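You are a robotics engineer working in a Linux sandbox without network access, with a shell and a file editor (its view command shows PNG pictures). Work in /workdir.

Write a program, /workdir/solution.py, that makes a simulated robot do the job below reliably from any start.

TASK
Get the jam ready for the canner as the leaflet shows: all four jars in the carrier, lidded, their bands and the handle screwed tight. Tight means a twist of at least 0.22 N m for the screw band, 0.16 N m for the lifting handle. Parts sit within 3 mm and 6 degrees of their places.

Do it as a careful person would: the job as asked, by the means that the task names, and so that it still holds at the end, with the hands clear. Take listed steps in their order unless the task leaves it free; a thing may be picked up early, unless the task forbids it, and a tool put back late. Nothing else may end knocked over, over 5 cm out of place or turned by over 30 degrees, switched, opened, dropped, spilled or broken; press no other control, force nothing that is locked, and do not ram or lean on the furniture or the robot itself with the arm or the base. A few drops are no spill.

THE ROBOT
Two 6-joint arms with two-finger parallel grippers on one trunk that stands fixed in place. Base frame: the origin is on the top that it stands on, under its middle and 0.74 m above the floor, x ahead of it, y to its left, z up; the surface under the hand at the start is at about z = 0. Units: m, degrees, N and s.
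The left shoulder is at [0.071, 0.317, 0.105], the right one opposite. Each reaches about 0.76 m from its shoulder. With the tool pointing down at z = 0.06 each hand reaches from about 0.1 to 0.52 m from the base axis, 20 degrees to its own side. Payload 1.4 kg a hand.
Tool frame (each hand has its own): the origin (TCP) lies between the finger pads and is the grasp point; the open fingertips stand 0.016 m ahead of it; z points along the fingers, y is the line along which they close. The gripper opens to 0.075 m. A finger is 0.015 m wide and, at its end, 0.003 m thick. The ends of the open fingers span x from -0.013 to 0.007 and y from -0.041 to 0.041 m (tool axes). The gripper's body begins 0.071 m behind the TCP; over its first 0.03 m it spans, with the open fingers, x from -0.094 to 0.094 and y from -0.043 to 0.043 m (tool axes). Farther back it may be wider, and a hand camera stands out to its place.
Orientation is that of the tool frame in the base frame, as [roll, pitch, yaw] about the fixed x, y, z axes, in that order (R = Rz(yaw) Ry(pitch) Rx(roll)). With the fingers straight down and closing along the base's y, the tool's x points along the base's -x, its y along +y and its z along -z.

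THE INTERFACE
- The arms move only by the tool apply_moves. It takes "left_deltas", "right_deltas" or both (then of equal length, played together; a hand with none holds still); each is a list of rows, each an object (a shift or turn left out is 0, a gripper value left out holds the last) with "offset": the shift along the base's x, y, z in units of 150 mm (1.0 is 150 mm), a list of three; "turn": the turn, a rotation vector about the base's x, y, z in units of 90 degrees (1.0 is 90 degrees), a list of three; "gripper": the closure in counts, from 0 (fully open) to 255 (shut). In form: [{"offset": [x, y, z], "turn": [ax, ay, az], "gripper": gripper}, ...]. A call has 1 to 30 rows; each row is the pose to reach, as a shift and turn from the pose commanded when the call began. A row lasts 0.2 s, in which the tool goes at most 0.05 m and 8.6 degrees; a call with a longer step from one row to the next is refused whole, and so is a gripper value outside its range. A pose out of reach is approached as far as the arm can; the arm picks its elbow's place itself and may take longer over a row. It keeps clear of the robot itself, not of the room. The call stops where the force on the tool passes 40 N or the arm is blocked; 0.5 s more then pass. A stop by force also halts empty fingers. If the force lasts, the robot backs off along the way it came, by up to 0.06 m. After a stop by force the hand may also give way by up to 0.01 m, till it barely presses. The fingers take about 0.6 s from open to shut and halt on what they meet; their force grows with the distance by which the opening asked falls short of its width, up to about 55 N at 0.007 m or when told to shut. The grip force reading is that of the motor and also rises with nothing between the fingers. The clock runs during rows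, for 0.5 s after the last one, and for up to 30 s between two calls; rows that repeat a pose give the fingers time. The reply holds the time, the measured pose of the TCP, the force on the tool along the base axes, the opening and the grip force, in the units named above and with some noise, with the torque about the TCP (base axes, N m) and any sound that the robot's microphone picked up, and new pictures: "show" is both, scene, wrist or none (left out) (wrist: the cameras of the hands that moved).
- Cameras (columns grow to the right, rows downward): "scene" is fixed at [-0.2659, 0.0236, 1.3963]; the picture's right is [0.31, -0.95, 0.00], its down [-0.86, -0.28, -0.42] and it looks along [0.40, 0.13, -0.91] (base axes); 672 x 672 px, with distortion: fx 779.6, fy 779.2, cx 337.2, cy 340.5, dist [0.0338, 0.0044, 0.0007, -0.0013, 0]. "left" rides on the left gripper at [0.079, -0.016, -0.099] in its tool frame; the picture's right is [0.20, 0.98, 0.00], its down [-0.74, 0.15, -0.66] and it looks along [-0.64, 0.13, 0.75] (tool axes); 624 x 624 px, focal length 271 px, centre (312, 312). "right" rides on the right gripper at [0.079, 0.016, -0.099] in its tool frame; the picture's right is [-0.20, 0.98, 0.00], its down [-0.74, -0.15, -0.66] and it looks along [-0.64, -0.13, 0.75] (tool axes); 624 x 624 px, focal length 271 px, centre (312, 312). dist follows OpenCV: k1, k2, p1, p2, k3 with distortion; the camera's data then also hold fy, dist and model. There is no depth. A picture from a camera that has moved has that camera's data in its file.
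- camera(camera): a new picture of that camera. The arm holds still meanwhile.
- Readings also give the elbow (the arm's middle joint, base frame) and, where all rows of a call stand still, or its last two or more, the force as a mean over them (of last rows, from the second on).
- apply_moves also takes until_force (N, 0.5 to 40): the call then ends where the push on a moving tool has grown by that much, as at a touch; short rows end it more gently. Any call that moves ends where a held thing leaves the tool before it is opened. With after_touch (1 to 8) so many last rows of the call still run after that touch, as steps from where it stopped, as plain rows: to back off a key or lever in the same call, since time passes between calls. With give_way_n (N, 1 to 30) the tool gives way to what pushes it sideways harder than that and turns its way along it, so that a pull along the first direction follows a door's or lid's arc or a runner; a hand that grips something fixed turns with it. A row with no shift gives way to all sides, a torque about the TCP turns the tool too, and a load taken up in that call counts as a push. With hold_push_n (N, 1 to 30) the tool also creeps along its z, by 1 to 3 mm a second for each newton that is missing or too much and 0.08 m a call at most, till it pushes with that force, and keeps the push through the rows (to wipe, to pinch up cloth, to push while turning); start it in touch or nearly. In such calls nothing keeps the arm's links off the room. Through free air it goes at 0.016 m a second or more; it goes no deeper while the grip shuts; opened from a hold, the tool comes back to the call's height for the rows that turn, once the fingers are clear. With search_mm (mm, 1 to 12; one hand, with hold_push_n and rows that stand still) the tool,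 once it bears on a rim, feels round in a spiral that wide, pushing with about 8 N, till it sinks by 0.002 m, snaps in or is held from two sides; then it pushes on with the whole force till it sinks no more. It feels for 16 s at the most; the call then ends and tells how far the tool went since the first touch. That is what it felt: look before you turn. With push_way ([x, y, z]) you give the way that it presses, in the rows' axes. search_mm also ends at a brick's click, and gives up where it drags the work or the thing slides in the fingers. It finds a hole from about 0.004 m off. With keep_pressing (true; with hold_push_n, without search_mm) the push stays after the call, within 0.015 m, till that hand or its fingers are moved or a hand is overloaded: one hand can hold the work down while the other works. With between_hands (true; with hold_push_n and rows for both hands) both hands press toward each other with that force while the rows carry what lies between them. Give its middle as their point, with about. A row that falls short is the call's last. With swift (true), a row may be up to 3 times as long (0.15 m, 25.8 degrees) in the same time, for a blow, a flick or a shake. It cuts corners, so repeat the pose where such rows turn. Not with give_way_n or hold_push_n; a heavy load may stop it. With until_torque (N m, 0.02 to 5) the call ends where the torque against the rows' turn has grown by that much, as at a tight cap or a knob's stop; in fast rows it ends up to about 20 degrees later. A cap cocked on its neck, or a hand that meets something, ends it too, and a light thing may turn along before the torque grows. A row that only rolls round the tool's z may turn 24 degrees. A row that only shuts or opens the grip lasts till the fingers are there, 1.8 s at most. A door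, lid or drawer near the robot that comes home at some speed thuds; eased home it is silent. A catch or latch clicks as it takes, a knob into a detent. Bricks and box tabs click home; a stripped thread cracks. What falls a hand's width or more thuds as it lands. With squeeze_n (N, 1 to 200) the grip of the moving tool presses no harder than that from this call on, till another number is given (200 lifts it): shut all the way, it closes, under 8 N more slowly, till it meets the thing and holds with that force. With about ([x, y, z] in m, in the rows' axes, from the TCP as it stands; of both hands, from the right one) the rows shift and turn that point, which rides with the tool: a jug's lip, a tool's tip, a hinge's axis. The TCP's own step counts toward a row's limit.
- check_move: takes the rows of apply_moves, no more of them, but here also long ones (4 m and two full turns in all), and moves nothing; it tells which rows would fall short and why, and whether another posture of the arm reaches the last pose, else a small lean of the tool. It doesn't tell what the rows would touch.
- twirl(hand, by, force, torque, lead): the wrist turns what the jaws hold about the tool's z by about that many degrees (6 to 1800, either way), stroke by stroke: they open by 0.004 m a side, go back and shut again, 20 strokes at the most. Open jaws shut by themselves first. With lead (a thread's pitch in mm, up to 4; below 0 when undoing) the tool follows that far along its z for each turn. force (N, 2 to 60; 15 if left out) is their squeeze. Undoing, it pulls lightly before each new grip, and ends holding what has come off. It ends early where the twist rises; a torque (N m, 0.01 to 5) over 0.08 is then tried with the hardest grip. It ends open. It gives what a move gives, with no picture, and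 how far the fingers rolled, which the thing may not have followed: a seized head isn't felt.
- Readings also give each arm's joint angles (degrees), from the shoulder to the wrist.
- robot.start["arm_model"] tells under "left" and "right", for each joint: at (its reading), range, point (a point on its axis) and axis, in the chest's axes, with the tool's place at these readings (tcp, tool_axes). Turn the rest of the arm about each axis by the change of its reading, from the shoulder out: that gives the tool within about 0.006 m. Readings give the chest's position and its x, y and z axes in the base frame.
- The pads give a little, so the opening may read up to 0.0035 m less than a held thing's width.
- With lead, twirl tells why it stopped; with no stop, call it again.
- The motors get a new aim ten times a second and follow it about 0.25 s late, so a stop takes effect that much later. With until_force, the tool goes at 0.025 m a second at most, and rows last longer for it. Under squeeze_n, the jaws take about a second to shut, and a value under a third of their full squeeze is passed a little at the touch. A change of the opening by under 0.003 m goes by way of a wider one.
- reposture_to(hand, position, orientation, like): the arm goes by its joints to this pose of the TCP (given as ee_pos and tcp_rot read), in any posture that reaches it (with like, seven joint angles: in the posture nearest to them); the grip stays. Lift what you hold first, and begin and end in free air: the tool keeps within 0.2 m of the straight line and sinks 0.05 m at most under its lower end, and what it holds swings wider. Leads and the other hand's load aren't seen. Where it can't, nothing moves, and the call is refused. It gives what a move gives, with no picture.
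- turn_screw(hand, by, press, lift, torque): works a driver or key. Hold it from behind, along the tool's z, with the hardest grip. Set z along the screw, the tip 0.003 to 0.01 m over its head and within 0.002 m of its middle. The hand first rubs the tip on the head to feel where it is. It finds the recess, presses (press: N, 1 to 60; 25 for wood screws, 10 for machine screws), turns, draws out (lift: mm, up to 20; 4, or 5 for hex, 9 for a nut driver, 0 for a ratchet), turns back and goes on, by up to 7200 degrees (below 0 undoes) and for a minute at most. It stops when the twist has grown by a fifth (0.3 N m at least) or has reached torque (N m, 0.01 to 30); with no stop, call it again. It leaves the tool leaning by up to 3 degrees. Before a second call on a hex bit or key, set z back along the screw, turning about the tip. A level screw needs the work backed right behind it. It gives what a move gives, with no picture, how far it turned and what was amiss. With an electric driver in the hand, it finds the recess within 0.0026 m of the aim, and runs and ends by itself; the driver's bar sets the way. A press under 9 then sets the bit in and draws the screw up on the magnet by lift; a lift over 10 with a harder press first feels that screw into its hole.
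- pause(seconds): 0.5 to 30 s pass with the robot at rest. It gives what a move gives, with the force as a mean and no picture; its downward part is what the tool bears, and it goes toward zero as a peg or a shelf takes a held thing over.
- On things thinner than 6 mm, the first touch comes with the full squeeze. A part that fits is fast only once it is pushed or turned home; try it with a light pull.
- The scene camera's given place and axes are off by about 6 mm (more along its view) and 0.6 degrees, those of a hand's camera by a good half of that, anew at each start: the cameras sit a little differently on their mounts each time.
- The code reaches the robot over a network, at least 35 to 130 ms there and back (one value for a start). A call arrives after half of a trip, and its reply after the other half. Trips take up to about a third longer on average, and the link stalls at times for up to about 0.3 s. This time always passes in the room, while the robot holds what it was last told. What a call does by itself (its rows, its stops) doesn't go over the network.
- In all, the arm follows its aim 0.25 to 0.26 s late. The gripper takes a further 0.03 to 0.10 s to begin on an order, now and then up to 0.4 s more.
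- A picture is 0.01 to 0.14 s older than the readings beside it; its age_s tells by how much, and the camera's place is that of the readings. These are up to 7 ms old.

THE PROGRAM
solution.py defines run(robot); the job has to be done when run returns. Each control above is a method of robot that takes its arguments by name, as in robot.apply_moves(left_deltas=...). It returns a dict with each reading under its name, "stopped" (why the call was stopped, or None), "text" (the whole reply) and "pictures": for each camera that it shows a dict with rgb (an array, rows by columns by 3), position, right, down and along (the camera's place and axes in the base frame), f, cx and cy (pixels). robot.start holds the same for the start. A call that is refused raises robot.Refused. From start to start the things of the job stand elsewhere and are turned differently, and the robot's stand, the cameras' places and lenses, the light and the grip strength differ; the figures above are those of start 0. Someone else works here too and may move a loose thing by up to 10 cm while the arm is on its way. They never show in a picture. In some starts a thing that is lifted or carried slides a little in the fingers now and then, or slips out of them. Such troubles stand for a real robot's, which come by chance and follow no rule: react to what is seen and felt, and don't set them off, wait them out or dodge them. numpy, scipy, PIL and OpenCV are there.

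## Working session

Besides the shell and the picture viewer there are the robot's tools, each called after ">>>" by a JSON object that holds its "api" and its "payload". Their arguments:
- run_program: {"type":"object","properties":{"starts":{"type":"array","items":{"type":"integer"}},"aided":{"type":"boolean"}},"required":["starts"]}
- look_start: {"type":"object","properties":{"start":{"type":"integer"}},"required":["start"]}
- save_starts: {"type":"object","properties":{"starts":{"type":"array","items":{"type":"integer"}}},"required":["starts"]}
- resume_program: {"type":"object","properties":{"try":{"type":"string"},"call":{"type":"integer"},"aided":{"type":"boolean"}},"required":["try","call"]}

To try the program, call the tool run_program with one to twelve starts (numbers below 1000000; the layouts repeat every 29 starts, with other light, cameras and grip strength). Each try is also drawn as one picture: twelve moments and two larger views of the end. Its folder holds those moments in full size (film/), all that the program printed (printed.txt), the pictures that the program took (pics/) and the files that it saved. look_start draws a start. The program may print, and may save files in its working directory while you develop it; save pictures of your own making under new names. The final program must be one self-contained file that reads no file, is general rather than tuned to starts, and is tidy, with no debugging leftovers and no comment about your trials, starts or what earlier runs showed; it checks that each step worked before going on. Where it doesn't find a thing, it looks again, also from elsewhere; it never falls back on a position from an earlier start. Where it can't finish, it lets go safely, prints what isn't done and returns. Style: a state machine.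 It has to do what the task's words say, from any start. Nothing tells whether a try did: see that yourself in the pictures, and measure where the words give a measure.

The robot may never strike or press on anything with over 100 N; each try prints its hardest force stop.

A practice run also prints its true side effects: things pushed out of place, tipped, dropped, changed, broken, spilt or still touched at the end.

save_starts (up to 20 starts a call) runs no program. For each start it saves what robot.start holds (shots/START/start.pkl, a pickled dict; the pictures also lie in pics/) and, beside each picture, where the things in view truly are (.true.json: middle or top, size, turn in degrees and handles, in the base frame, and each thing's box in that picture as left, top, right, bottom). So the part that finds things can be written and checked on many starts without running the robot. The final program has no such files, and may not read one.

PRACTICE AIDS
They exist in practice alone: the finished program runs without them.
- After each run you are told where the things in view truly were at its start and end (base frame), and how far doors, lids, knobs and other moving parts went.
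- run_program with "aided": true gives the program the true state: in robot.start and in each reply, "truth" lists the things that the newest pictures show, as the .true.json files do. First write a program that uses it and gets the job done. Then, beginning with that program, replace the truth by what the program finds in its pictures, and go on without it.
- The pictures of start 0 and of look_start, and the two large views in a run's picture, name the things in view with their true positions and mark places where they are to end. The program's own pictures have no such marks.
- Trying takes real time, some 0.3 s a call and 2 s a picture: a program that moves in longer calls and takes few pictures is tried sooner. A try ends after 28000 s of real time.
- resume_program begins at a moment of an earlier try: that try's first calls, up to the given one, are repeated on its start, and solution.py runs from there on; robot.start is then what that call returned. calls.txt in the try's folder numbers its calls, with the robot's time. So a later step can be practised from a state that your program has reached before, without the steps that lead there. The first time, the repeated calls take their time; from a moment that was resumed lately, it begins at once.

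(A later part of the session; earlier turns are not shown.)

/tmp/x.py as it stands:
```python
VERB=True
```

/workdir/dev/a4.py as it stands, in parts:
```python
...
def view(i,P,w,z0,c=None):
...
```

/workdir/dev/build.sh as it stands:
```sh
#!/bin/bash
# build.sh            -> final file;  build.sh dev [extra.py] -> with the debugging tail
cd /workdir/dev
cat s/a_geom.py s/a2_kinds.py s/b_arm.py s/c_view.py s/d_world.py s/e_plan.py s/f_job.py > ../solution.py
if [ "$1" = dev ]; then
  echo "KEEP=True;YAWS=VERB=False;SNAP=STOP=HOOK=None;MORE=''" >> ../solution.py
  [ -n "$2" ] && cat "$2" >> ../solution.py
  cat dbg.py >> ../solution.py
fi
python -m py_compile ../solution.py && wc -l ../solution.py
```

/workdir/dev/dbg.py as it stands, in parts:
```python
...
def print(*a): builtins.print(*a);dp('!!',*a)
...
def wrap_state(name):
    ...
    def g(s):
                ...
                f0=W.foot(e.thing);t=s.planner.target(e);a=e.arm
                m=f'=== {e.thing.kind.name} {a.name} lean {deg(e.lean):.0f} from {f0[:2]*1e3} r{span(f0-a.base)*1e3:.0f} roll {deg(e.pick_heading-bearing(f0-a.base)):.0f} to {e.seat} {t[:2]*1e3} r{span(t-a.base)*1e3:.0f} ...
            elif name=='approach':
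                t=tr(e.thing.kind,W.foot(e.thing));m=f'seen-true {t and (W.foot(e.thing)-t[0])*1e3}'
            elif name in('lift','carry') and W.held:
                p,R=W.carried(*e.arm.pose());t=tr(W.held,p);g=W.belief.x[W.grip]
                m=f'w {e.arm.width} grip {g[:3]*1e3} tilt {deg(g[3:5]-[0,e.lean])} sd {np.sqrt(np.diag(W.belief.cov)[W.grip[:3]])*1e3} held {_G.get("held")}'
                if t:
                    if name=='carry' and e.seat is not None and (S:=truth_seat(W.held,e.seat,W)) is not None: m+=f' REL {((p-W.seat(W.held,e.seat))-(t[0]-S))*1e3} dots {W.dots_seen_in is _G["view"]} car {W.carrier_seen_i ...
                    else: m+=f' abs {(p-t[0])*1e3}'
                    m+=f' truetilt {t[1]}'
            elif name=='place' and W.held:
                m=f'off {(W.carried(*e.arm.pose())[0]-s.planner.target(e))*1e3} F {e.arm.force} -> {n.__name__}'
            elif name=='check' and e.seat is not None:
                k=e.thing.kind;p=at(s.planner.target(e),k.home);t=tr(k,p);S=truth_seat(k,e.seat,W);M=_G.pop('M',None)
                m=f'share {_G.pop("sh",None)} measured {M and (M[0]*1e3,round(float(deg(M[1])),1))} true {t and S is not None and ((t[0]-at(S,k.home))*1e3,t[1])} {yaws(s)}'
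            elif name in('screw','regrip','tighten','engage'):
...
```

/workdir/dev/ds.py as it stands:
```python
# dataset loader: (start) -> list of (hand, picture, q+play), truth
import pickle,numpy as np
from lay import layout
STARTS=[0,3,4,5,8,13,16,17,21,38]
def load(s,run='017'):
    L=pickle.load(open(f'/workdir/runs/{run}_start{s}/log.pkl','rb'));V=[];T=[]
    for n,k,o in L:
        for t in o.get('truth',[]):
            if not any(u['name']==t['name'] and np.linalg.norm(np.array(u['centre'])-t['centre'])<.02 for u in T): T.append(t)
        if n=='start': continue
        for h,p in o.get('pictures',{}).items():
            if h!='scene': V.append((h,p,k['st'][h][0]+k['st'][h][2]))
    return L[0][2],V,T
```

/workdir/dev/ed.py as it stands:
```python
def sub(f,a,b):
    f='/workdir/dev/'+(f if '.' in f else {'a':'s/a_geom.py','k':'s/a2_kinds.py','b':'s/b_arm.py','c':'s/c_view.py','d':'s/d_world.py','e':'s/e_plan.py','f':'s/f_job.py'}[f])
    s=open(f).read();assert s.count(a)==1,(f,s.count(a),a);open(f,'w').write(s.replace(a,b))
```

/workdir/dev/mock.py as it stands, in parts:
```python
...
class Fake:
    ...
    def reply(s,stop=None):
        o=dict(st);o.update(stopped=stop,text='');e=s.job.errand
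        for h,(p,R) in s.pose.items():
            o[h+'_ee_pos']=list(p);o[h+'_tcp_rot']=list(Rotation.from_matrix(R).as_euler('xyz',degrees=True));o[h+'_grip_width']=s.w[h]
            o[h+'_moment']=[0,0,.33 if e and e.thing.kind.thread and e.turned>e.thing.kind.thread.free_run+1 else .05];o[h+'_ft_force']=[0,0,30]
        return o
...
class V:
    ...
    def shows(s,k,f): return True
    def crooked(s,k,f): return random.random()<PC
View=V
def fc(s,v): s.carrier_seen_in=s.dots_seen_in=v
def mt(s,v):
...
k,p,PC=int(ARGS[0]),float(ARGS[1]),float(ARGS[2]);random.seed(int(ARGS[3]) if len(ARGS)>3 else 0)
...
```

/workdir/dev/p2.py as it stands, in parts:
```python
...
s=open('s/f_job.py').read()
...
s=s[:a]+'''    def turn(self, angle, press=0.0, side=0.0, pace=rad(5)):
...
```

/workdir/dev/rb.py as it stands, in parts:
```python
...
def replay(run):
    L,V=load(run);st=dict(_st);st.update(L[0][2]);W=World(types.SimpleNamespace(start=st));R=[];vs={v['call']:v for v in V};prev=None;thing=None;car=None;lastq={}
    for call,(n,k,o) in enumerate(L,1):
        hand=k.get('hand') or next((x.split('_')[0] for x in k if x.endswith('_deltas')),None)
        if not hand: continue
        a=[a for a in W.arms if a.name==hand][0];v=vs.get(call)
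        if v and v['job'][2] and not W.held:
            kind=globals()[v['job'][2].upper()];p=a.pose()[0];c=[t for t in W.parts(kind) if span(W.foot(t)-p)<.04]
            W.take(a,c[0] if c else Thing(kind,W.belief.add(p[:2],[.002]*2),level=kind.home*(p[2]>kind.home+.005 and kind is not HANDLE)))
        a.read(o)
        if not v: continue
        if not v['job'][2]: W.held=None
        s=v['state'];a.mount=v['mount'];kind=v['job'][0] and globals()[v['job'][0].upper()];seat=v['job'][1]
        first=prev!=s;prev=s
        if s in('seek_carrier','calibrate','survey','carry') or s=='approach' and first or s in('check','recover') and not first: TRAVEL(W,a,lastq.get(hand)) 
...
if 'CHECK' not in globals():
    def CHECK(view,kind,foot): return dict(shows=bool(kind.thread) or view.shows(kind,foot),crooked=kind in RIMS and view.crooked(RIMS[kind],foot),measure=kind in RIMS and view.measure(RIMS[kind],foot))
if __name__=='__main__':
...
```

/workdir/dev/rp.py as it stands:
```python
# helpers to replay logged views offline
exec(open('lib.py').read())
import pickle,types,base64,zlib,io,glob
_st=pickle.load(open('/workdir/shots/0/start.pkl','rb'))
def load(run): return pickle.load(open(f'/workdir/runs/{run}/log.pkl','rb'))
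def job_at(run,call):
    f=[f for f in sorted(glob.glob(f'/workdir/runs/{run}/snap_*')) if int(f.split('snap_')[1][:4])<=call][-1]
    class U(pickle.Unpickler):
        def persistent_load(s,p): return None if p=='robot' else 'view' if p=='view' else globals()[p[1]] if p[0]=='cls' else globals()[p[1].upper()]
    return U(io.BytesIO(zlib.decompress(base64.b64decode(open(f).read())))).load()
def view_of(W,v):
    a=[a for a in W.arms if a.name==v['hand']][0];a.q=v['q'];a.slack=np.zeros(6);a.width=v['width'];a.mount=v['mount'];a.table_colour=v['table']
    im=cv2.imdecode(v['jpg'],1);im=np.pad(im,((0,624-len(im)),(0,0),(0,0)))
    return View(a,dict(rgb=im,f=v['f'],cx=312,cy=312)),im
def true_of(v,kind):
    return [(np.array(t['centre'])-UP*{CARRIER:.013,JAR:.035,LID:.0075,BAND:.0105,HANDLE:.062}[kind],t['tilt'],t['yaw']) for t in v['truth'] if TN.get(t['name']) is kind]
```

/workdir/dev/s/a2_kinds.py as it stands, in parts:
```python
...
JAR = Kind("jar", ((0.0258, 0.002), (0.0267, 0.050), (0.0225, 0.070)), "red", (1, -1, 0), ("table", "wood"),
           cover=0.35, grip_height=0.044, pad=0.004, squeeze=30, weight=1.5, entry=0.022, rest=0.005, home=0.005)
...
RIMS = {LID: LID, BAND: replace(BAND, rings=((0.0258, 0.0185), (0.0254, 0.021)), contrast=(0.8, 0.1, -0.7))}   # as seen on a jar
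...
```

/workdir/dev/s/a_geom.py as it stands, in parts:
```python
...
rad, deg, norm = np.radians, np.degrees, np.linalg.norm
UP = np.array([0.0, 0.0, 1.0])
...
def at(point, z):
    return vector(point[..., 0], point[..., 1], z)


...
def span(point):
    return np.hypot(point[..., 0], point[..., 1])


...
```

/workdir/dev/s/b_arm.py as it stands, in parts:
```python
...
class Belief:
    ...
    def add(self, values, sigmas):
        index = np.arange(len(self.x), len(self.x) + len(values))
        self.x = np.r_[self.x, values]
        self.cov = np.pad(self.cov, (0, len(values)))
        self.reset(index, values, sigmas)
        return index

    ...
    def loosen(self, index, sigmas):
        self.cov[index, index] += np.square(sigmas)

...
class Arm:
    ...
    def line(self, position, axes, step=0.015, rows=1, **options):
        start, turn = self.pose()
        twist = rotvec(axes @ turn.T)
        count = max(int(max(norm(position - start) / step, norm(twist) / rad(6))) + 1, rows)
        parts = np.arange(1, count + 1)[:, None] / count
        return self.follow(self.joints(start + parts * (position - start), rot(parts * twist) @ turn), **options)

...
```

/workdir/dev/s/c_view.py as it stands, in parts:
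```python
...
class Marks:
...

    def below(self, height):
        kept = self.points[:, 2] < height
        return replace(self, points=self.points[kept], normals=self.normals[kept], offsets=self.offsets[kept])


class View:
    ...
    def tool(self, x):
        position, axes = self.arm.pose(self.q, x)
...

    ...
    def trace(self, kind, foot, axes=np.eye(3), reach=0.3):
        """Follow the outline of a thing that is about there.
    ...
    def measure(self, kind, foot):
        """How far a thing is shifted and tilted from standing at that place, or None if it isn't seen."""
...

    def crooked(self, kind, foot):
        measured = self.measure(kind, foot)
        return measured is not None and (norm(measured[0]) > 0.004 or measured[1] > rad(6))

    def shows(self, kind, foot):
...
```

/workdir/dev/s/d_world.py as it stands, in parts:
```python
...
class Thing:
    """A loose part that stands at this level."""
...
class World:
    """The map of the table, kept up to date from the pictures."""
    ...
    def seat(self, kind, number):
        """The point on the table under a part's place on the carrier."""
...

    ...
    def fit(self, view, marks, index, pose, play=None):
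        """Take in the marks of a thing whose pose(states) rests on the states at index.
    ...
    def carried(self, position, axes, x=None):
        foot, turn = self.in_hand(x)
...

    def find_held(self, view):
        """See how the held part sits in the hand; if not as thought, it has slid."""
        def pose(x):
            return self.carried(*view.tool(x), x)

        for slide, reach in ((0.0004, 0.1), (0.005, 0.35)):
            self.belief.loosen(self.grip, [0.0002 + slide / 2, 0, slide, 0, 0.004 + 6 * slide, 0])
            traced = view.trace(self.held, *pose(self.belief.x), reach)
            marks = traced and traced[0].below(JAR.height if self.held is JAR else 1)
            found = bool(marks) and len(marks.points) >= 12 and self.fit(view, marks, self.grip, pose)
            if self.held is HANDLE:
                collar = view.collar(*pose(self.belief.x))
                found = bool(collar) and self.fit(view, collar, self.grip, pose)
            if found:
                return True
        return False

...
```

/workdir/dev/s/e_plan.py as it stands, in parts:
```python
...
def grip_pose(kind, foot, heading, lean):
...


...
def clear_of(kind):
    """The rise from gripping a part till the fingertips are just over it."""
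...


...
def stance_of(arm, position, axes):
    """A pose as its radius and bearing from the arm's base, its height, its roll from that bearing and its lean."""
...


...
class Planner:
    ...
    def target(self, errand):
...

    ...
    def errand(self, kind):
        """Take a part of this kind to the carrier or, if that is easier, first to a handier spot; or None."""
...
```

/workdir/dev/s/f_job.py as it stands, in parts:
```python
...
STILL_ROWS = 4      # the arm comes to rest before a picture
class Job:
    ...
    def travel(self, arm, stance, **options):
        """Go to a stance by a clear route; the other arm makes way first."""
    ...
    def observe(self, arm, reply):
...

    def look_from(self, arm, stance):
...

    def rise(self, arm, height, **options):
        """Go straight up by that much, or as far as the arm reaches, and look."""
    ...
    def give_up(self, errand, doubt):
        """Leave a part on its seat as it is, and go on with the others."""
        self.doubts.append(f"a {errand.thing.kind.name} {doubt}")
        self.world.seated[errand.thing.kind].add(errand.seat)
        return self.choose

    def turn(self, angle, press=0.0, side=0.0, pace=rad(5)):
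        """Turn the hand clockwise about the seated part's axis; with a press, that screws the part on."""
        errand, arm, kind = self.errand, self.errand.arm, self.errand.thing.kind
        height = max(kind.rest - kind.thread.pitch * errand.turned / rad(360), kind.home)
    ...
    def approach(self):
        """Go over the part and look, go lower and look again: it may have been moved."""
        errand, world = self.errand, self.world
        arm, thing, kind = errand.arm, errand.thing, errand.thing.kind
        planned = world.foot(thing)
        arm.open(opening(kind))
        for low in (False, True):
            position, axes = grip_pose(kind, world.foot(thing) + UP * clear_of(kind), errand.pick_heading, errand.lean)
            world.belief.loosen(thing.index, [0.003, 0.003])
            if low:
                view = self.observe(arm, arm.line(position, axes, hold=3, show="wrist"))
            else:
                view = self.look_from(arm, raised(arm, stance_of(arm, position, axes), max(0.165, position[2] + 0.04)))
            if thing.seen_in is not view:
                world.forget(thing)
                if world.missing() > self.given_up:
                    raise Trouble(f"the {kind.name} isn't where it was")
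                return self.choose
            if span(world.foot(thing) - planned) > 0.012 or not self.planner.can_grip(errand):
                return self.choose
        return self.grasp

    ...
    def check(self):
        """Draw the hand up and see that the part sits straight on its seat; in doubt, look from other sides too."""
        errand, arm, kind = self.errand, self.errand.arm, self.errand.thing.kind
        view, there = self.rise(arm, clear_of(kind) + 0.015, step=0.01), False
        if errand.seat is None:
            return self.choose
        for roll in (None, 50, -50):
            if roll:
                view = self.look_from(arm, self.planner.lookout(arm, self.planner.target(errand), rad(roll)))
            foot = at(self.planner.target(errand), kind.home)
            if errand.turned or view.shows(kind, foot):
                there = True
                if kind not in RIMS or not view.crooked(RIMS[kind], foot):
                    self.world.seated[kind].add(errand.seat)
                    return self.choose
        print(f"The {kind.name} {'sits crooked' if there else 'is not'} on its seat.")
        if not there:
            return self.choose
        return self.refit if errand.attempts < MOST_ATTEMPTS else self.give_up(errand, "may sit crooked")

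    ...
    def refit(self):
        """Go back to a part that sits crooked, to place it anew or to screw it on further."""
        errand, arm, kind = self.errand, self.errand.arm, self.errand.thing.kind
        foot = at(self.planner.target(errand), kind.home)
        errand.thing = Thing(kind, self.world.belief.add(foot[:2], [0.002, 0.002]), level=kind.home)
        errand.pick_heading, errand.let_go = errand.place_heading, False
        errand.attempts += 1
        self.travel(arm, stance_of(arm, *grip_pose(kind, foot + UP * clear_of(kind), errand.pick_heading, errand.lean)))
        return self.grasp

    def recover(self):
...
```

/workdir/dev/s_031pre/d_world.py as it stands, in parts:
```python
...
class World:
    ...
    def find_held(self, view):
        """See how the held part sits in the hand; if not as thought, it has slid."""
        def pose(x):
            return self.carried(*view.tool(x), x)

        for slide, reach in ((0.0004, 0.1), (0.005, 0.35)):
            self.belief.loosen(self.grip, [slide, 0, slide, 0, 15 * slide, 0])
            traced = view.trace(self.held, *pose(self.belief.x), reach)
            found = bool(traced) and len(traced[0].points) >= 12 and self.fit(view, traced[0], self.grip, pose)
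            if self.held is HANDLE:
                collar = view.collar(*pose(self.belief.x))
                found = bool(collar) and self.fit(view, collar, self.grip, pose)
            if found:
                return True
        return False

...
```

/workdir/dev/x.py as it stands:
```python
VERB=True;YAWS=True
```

```bash
cd /workdir/dev; cat > /tmp/e4.py <<'EOF'
from ed import sub
sub('d','''            marks = traced and traced[0].below(JAR.height if self.held is JAR else 1)
            found = bool(marks) and len(marks.points) >= 12 and self.fit(view, marks, self.grip, pose)
''','''            found = bool(traced) and len(traced[0].points) >= 12 and self.fit(view, traced[0], self.grip, pose)
''')
sub('c','''
    def below(self, height):
        kept = self.points[:, 2] < height
        return replace(self, points=self.points[kept], normals=self.normals[kept], offsets=self.offsets[kept])
''','')
sub('rb.py','''        if not hand: continue
''','''        if not hand: continue
        if call>int(os.environ.get('MAXCALL',9999)): break
''')
sub('c','''        return measured is not None and (norm(measured[0]) > 0.004 or measured[1] > rad(6))''','''        return measured is not None and (norm(measured[0].clip([-1, -1, 0])) > 0.003 or measured[1] > rad(7))''')
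EOF
PYTHONPATH=. python /tmp/e4.py; MAXCALL=125 python rb.py y all 2>&1 | head -2
cat > p_j.py <<'EOF'
_fh=World.find_held
def fh(self,view):
    def pose(x): return self.carried(*view.tool(x), x)
    for slide, reach in ((0.0004, 0.1), (0.005, 0.35)):
        self.belief.loosen(self.grip, [0.0002 + slide / 2, 0, slide, 0, 0.004 + 2 * slide, 0])
        traced = view.trace(self.held, *pose(self.belief.x), reach)
        found = bool(traced) and len(traced[0].points) >= 12 and self.fit(view, traced[0], self.grip, pose)
        if found: return True
    return False
World.find_held=fh
EOF
MAXCALL=125 python rb.py z all p_j.py 2>&1 | head -2
```

```text
jar 48 mean [ 0.   0.3 -0.3] sd [0.7 0.6 1.1] rms xy 0.98 worst [('0:106', 2.2), ('1:98', 1.8), ('1:78', 1.8), ('11:79', 1.7), ('0:101', 1.6)]
    not found [] tilt off [('0:106', 1.1, 5)]
jar 48 mean [-0.1  0.3 -0.2] sd [0.7 0.6 1.2] rms xy 1.02 worst [('0:101', 2.2), ('1:98', 2.2), ('1:78', 1.8), ('11:79', 1.7), ('8:114', 1.7)]
    not found [] tilt off []
```

```bash
cd /workdir/runs; awk '/^\[17[0-9] /,/^\[20[5-9] /' 024_start4/out.txt | cut -c1-220 | head -50; echo; awk '/^\[17[5-9] /,/^\[21[0-9] /' 024_start3/out.txt | cut -c1-220 | head -50
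```

```text
[170 486s] approach seen-true [-0.2 -0.5 -0.5]
     settle [0.8 2.  0.4] -> [-1.2  1.3 -0.1] [0.7 1.  0.3] 1
     settle [ 0.   2.3 -0.3] -> [ 0.4  0.9 -0.7] [0.4 0.9 0.9] 4
[177 500s] grasp 
[178 502s] lift w 0.043 grip [-2.  -0.1 12.5] tilt [ 0.2 -1. ] sd [0.7 0.2 1. ] held True abs [-1.6  0.2 -0.2] truetilt 1
[180 511s] carry w 0.043 grip [-2.3 -0.2 11.7] tilt [-0.2 -1.2] sd [0.7 0.2 1. ] held True REL [-1.2 -3.5  3.5] dots True car True truetilt 2
     settle [-2.2 -0.  -2.3] -> [0.5 1.8 3.4] [ 0.  -0.2  0.6] 6
!! place: the lid doesn't go in
[190 529s] recover -> carry
!! carry: no clear route for the right arm
[191 531s] recover -> carry
!! carry: no clear route for the right arm
!! recover: out of the right arm's reach
!! recover: out of the right arm's reach
!! recover: out of the right arm's reach
!! recover: out of the right arm's reach
!! recover: out of the right arm's reach
!! recover: out of the right arm's reach
!! recover: out of the right arm's reach
!! recover: out of the right arm's reach
!! recover: out of the right arm's reach
!! recover: out of the right arm's reach
!! recover: out of the right arm's reach
!! recover: out of the right arm's reach
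!! recover: out of the right arm's reach
!! recover: out of the right arm's reach
!! recover: out of the right arm's reach
!! recover: out of the right arm's reach
!! recover: out of the right arm's reach
!! recover: out of the right arm's reach
!! recover: out of the right arm's reach
!! recover: out of the right arm's reach
!! recover: out of the right arm's reach
!! recover: out of the right arm's reach
!! recover: out of the right arm's reach
!! recover: out of the right arm's reach
!! recover: out of the right arm's reach
!! recover: out of the right arm's reach
!! recover: out of the right arm's reach
!! recover: out of the right arm's reach
!! recover: out of the right arm's reach
!! recover: out of the right arm's reach
!! recover: out of the right arm's reach
!! recover: out of the right arm's reach
!! recover: out of the right arm's reach
!! Not in place: 2 lid(s), 4 band(s), 1 handle(s)
END calls 191 time 530.9 cpu 52.573785884

[178 489s] grasp 
[179 491s] lift w 0.0434 grip [-0.2  0.1  9.8] tilt [ 0.  -1.8] sd [0.7 0.2 0.9] held True abs [-3.1 -2.7  4. ] truetilt 0
[181 500s] carry w 0.0434 grip [-0.2  0.1  9.8] tilt [ 0.1 -1.8] sd [5.1 0.2 5.1] held False REL [ 2.8 -0.9 -1.6] dots True car True truetilt 0
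     settle [-1.2  0.1 -0.2] -> [-0.5  0.2  0.1] [ 0.2  0.3 -0.2] 2
[186 508s] place off [-0.3 -0.2  0.3] F [ 0.3 -0.1  5.3] -> release
[188 510s] release 
[189 512s] check share 0.96 measured (array([-3.3,  0.2,  1.8]), 1.7) true (array([-2.8,  0.4,  2. ]), 10) 
[189 512s] choose === band left lean 15 from [439.6 -42.5] r511 roll 0 to 3 [353.9 165.4] r323 roll 0 stroke [ 90. -90.] cost -1.5
[193 525s] approach seen-true [ 0.4  0.2 -0.5]
     settle [1.1 0.2 0.9] -> [1.1 0.2 0.9] [ 0.2 -0.2 -0.1] 0
     settle [0.1 0.3 0. ] -> [0.1 0.3 0. ] [-0.  -0.1  0.3] 0
[195 530s] grasp 
[196 532s] lift w 0.0508 grip [ 0.2 -0.1  6.5] tilt [ 0.4 -0.5] sd [0.5 0.2 0.7] held True abs [-1.1  1.7 -0.5] truetilt 0
[197 537s] carry w 0.0508 grip [ 0.2 -0.1  6.2] tilt [ 0.5 -0.2] sd [0.4 0.2 0.6] held True REL [ 0.8 -0.5  0.7] dots True car True truetilt 0
     settle [-0.6 -0.   0. ] -> [-0.6 -0.   0. ] [0.1 0.3 0.2] 0
[200 542s] place off [-1.1 -0.2 -1.2] F [0.3 0.1 7.4] -> engage
[202 547s] engage turned 0 w 0.0504 
[206 559s] screw turned 180 w 0.0504 [0 N20 F19/3 M-0.12 z-2.6] [180 N20 F16/2 M0.06 z-5.5]
[206 559s] tug None
[210 569s] regrip turned 180 w 0.0504 
```

```bash
cd /workdir/dev; cat > /tmp/e5.py <<'EOF'
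from ed import sub
sub('c','''    def crooked(self, kind, foot):
        measured = self.measure(kind, foot)
        return measured is not None and (norm(measured[0].clip([-1, -1, 0])) > 0.003 or measured[1] > rad(7))
''','''    def askew(self, kind, foot):
        """The shift of a lid or band that is seen to sit crooked on its jar; else None."""
        shift, tilt = kind in RIMS and self.measure(RIMS[kind], foot) or (np.zeros(3), 0)
        return shift if norm(shift.clip([-1, -1, 0])) > 0.003 or tilt > rad(7) else None
''')
sub('f','''        view, there = self.rise(arm, clear_of(kind) + 0.015, step=0.01), False
''','''        view, shifts = self.rise(arm, clear_of(kind) + 0.015, step=0.01), []
''')
sub('f','''                there = True
                if kind not in RIMS or not view.crooked(RIMS[kind], foot):
                    self.world.seated[kind].add(errand.seat)
                    return self.choose
        print(f"The {kind.name} {'sits crooked' if there else 'is not'} on its seat.")
        if not there:
            return self.choose
''','''                shifts.append(view.askew(kind, foot))
                if shifts[-1] is None:
                    self.world.seated[kind].add(errand.seat)
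                    return self.choose
        print(f"The {kind.name} {'sits crooked' if shifts else 'is not'} on its seat.")
        if not shifts:
            return self.choose
        errand.thing = Thing(kind, self.world.belief.add((foot + shifts[0])[:2], [0.002, 0.002]), level=kind.home)
''')
sub('f','''        foot = at(self.planner.target(errand), kind.home)
        errand.thing = Thing(kind, self.world.belief.add(foot[:2], [0.002, 0.002]), level=kind.home)
        errand.pick_heading, errand.let_go = errand.place_heading, False
        errand.attempts += 1
        self.travel(arm, stance_of(arm, *grip_pose(kind, foot + UP * clear_of(kind), errand.pick_heading, errand.lean)))
''','''        errand.pick_heading, errand.let_go = errand.place_heading, False
        errand.attempts += 1
        over = grip_pose(kind, self.world.foot(errand.thing) + UP * clear_of(kind), errand.pick_heading, errand.lean)
        self.look_from(arm, stance_of(arm, *over))
''')
sub('f','''        """Go over the part and look, go lower and look again: it may have been moved."""''',
'''        """Go over the part and look, as it may have been moved; go lower and look till two looks agree."""''')
sub('f','''        for low in (False, True):
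            position, axes = grip_pose(kind, world.foot(thing) + UP * clear_of(kind), errand.pick_heading, errand.lean)
            world.belief.loosen(thing.index, [0.003, 0.003])
            if low:
                view = self.observe(arm, arm.line(position, axes, hold=3, show="wrist"))
''','''        for low in (False, True, True, True):
            foot = world.foot(thing)
            position, axes = grip_pose(kind, foot + UP * clear_of(kind), errand.pick_heading, errand.lean)
            world.belief.loosen(thing.index, [0.003, 0.003])
            if low:
                view = self.observe(arm, arm.line(position, axes, hold=STILL_ROWS, show="wrist"))
''')
sub('f','''                return self.choose
        return self.grasp
''','''                return self.choose
            if low and span(world.foot(thing) - foot) < 0.003:
                break
        return self.grasp
''')
sub('rb.py','crooked=kind in RIMS and view.crooked(RIMS[kind],foot)','crooked=view.askew(kind,foot) is not None')
sub('dbg.py','dots {W.dots_seen_in is _G["view"]} car','dots {_G.get("dots") is _G["view"]} car')
sub('dbg.py','''_fh=World.find_held
''','''_fd=World.fit_dots
def _fd2(s,v,*a):
    r=_fd(s,v,*a)
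    if r: _G['dots']=v
    return r
World.fit_dots=_fd2
_fh=World.find_held
''')
sub('mock.py','def fc(s,v): s.carrier_seen_in=s.dots_seen_in=v','def fc(s,v): s.carrier_seen_in=v;s.attuned=set(s.arms)')
sub('mock.py','def crooked(s,k,f): return random.random()<PC','def askew(s,k,f): return np.array([.003,0,0]) if k in RIMS and random.random()<PC else None')
sub('mock.py',".33 if e",".45 if e")
EOF
PYTHONPATH=. python /tmp/e5.py; cat lib.py | head -20; (timeout 500 python mock.py 0 0 0 2>&1 | tail -5) & (timeout 500 python mock.py 5 0.03 0.5 2>&1 | tail -40); wait
```

```text
import glob,os
for f in sorted(glob.glob('/workdir/dev/s/*.py'),key=lambda f:os.path.basename(f).replace('a_geom','a0')): exec(compile(open(f).read(),f,'exec'))
np.set_printoptions(precision=2,suppress=True,linewidth=190)
TN={'jar carrier':CARRIER,'jam jar':JAR,'jar lid':LID,'screw band':BAND,'lifting handle':HANDLE}
tug: the handle's thread hasn't caught
The jam is ready for the canner.
544 {'choose': 17, 'approach': 16, 'grasp': 16, 'lift': 16, 'carry': 17, 'place': 17, 'release': 16, 'check': 16, 'engage': 6, 'screw': 17, 'tug': 17, 'regrip': 21, 'tighten': 10, 'recover': 1, 'finish': 1}
approach: the left arm was stopped: force
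approach: the left arm was stopped: force
release: the right arm was stopped: force
approach: the left arm was stopped: force
approach: the left arm was stopped: force
approach: the left arm was stopped: force
place: the left arm was stopped: force
place: the right arm was stopped: force
regrip: the right arm was stopped: force
tighten: the right arm was stopped: force
place: the right arm was stopped: force
tighten: the left arm was stopped: force
approach: the left arm was stopped: force
regrip: the right arm was stopped: force
regrip: the right arm was stopped: force
regrip: the right arm was stopped: force
regrip: the right arm was stopped: force
check: the right arm was stopped: force
regrip: the left arm was stopped: force
regrip: the left arm was stopped: force
tighten: the left arm was stopped: force
regrip: the left arm was stopped: force
tighten: the left arm was stopped: force
The jam is ready for the canner.
638 {'choose': 24, 'approach': 23, 'recover': 23, 'grasp': 17, 'lift': 17, 'carry': 20, 'place': 20, 'release': 17, 'check': 18, 'engage': 5, 'screw': 21, 'tug': 33, 'regrip': 37, 'tighten': 13, 'finish': 1}
```

```bash
cd /workdir/dev; export OMP_NUM_THREADS=1 OPENBLAS_NUM_THREADS=1; (timeout 560 python pl1.py 0,1,2,3,4,5,6,7,8,9,10,11,12,13,14 > /tmp/pa.txt 2>&1) & (timeout 560 python pl1.py 15,16,17,18,19,20,21,22,23,24,25,26,27,28 > /tmp/pb.txt 2>&1); wait; cat /tmp/pa.txt /tmp/pb.txt
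```

```text
0 13  jL15 jL15 jL15 jL8 lL15 lL8 >R15 lL15 >R0 lL15 bL15/180 bL15/180 >R15 bL15/180 bL29/160 hL22/160 37s
1 13  jL15 jL15 jL15 jL8 lR15 lR15 lR15 >R15 lL15 bR15/180 bR15/100 bL22/180 >R15 bL8/180 hL22/180 41s
2 13  jL15 jL15 jL15 jL8 lL15 lL22 >R15 lL15 lL29 bL15/180 bL22/180 >R15 bL15/180 >R15 bL15/180 hL35/160 38s
3 13  jL15 jL15 jL15 jL15 lL15 lL15 lL15 lL22 bL22/180 >R15 bL8/180 >R15 bL15/180 >R8 bL15/180 hL22/180 38s
4 13  jL15 jL15 jL15 jL8 lL22 lL22 >R15 lL15 lL35 bL15/180 bL15/180 >R-12 bL8/180 >R-24 bL8/180 hL22/180 51s
5 13  jL15 jL15 jL15 >L15 jR22 lL15 lR15 lL15 lR22 bR15/180 >R15 bL15/180 >R15 bL22/160 bR29/140 hL29/120 44s
6 13  jL15 jL15 jL22 jL0 lL15 lL15 >R15 lL15 >R8 lL15 bL15/180 bL15/180 bL8/180 >R15 bL15/180 hL15/180 33s
7 13  jL15 jL15 jL15 jL22 lL15 lL15 >R15 lL15 >R15 lL22 bL15/180 bL22/180 >R15 bL15/180 >R15 bL22/140 hL22/140 43s
8 13  jL15 jL15 jL15 jL35 lL15 lL15 lL15 >R15 lL15 bL15/180 bL15/180 bL15/180 bL15/180 hL15/180 37s
9 13  jR15 jR15 jR22 >L15 jR15 lR15 lR15 lR15 >R-12 lR15 bR8/180 bR15/180 bR15/180 >R22 bR0/180 hR22/160 48s
10 13  jL15 jL15 jL15 jL15 lL15 lL22 lL22 lL22 bL15/180 bL15/180 bL15/180 >R15 bL15/180 hL22/160 43s
11 12  jL15 jL15 jL22 >L15 jR22 lR15 lL15 lR22 >R15 lL22 bL15/180 bR15/180 bR29/120 >R15 bL22/120 (unknown) 45s
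12 13  jL15 jL15 jL15 jL22 lL15 lL15 lL15 >R22 lL15 bL15/180 bL15/180 bL15/180 bL22/180 hL35/160 36s
15 13  jL15 jL15 jL15 jL22 lL15 lL15 lL22 lL35 bL15/180 >R15 bL15/180 >R15 bL15/180 >R22 bL15/180 hL29/160 34s
16 13  jR15 >L15 jR15 >L29 jR15 >L35 jR15 lR15 lR15 lR8 lR15 bR8/180 bR15/180 bR8/180 bR15/180 >L15 hR15/180 49s
17 13  jL15 jL15 jL15 jL29 lR15 lR15 lR15 >R0 lL15 bR15/180 bR15/120 bL22/180 bR15/100 hL15/180 37s
18 12  jL15 jL15 jL8 jL15 lL15 >R15 lL15 lL29 (unknown) bL15/180 bL15/180 bL15/180 >R15 bL15/180 hL22/160 33s
19 13  jR15 jR15 jR15 >L15 jR8 lR15 lR15 lR15 >R-24 lR15 bR15/180 bR15/180 bR8/180 bR15/180 hR22/180 40s
20 13  jL15 jL15 jL15 jL22 lL15 lL22 >R15 lL15 >R-12 lL15 bL22/180 >R15 bL8/180 >R15 bL15/180 >R15 bL8/180 hL15/180 47s
21 13  jL15 jL15 jL15 jL22 lL15 lL15 >R15 lL15 >R15 lL15 bL15/180 bL22/180 >R15 bL15/180 >R35 bL15/180 hL35/160 35s
22 12  jL15 jL15 jL15 jL0 lL15 lL15 >R15 lL15 (unknown) bL15/180 >R15 bL15/180 bL29/140 >R0 bL15/160 hL22/160 29s
23 13  jL15 jL15 jL15 jR22 lR15 lL22 lR15 >R15 lL15 bR15/180 bR15/180 bR15/180 >R29 bL15/180 hL22/140 45s
24 13  jL15 jL15 jL15 jL22 lL15 lL15 lL15 lL15 bL15/180 >R15 bL15/180 >R15 bL15/180 >R15 bL15/160 hL22/140 47s
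25 13  jL15 jL15 jL15 jL8 lL15 lL15 lL15 lL22 bL15/180 bL22/180 >R15 bL15/180 >R-12 bL15/180 hL22/160 46s
26 12  jL15 jL15 jL22 (unknown) lL15 lL15 >R15 lL15 >R0 lL15 bL15/180 bL22/180 >R15 bL15/180 >R15 bL15/180 hL22/160 44s
27 13  jL15 jL15 jL15 jL15 lR15 lR15 >R15 lL15 >R15 lL15 bL15/180 bR15/160 >R15 bL15/180 >R15 bL15/180 hL15/180 52s
```

```bash
cd /workdir/dev; cp -r s s_031; ./build.sh dev x.py
```

```text
1608 ../solution.py
```

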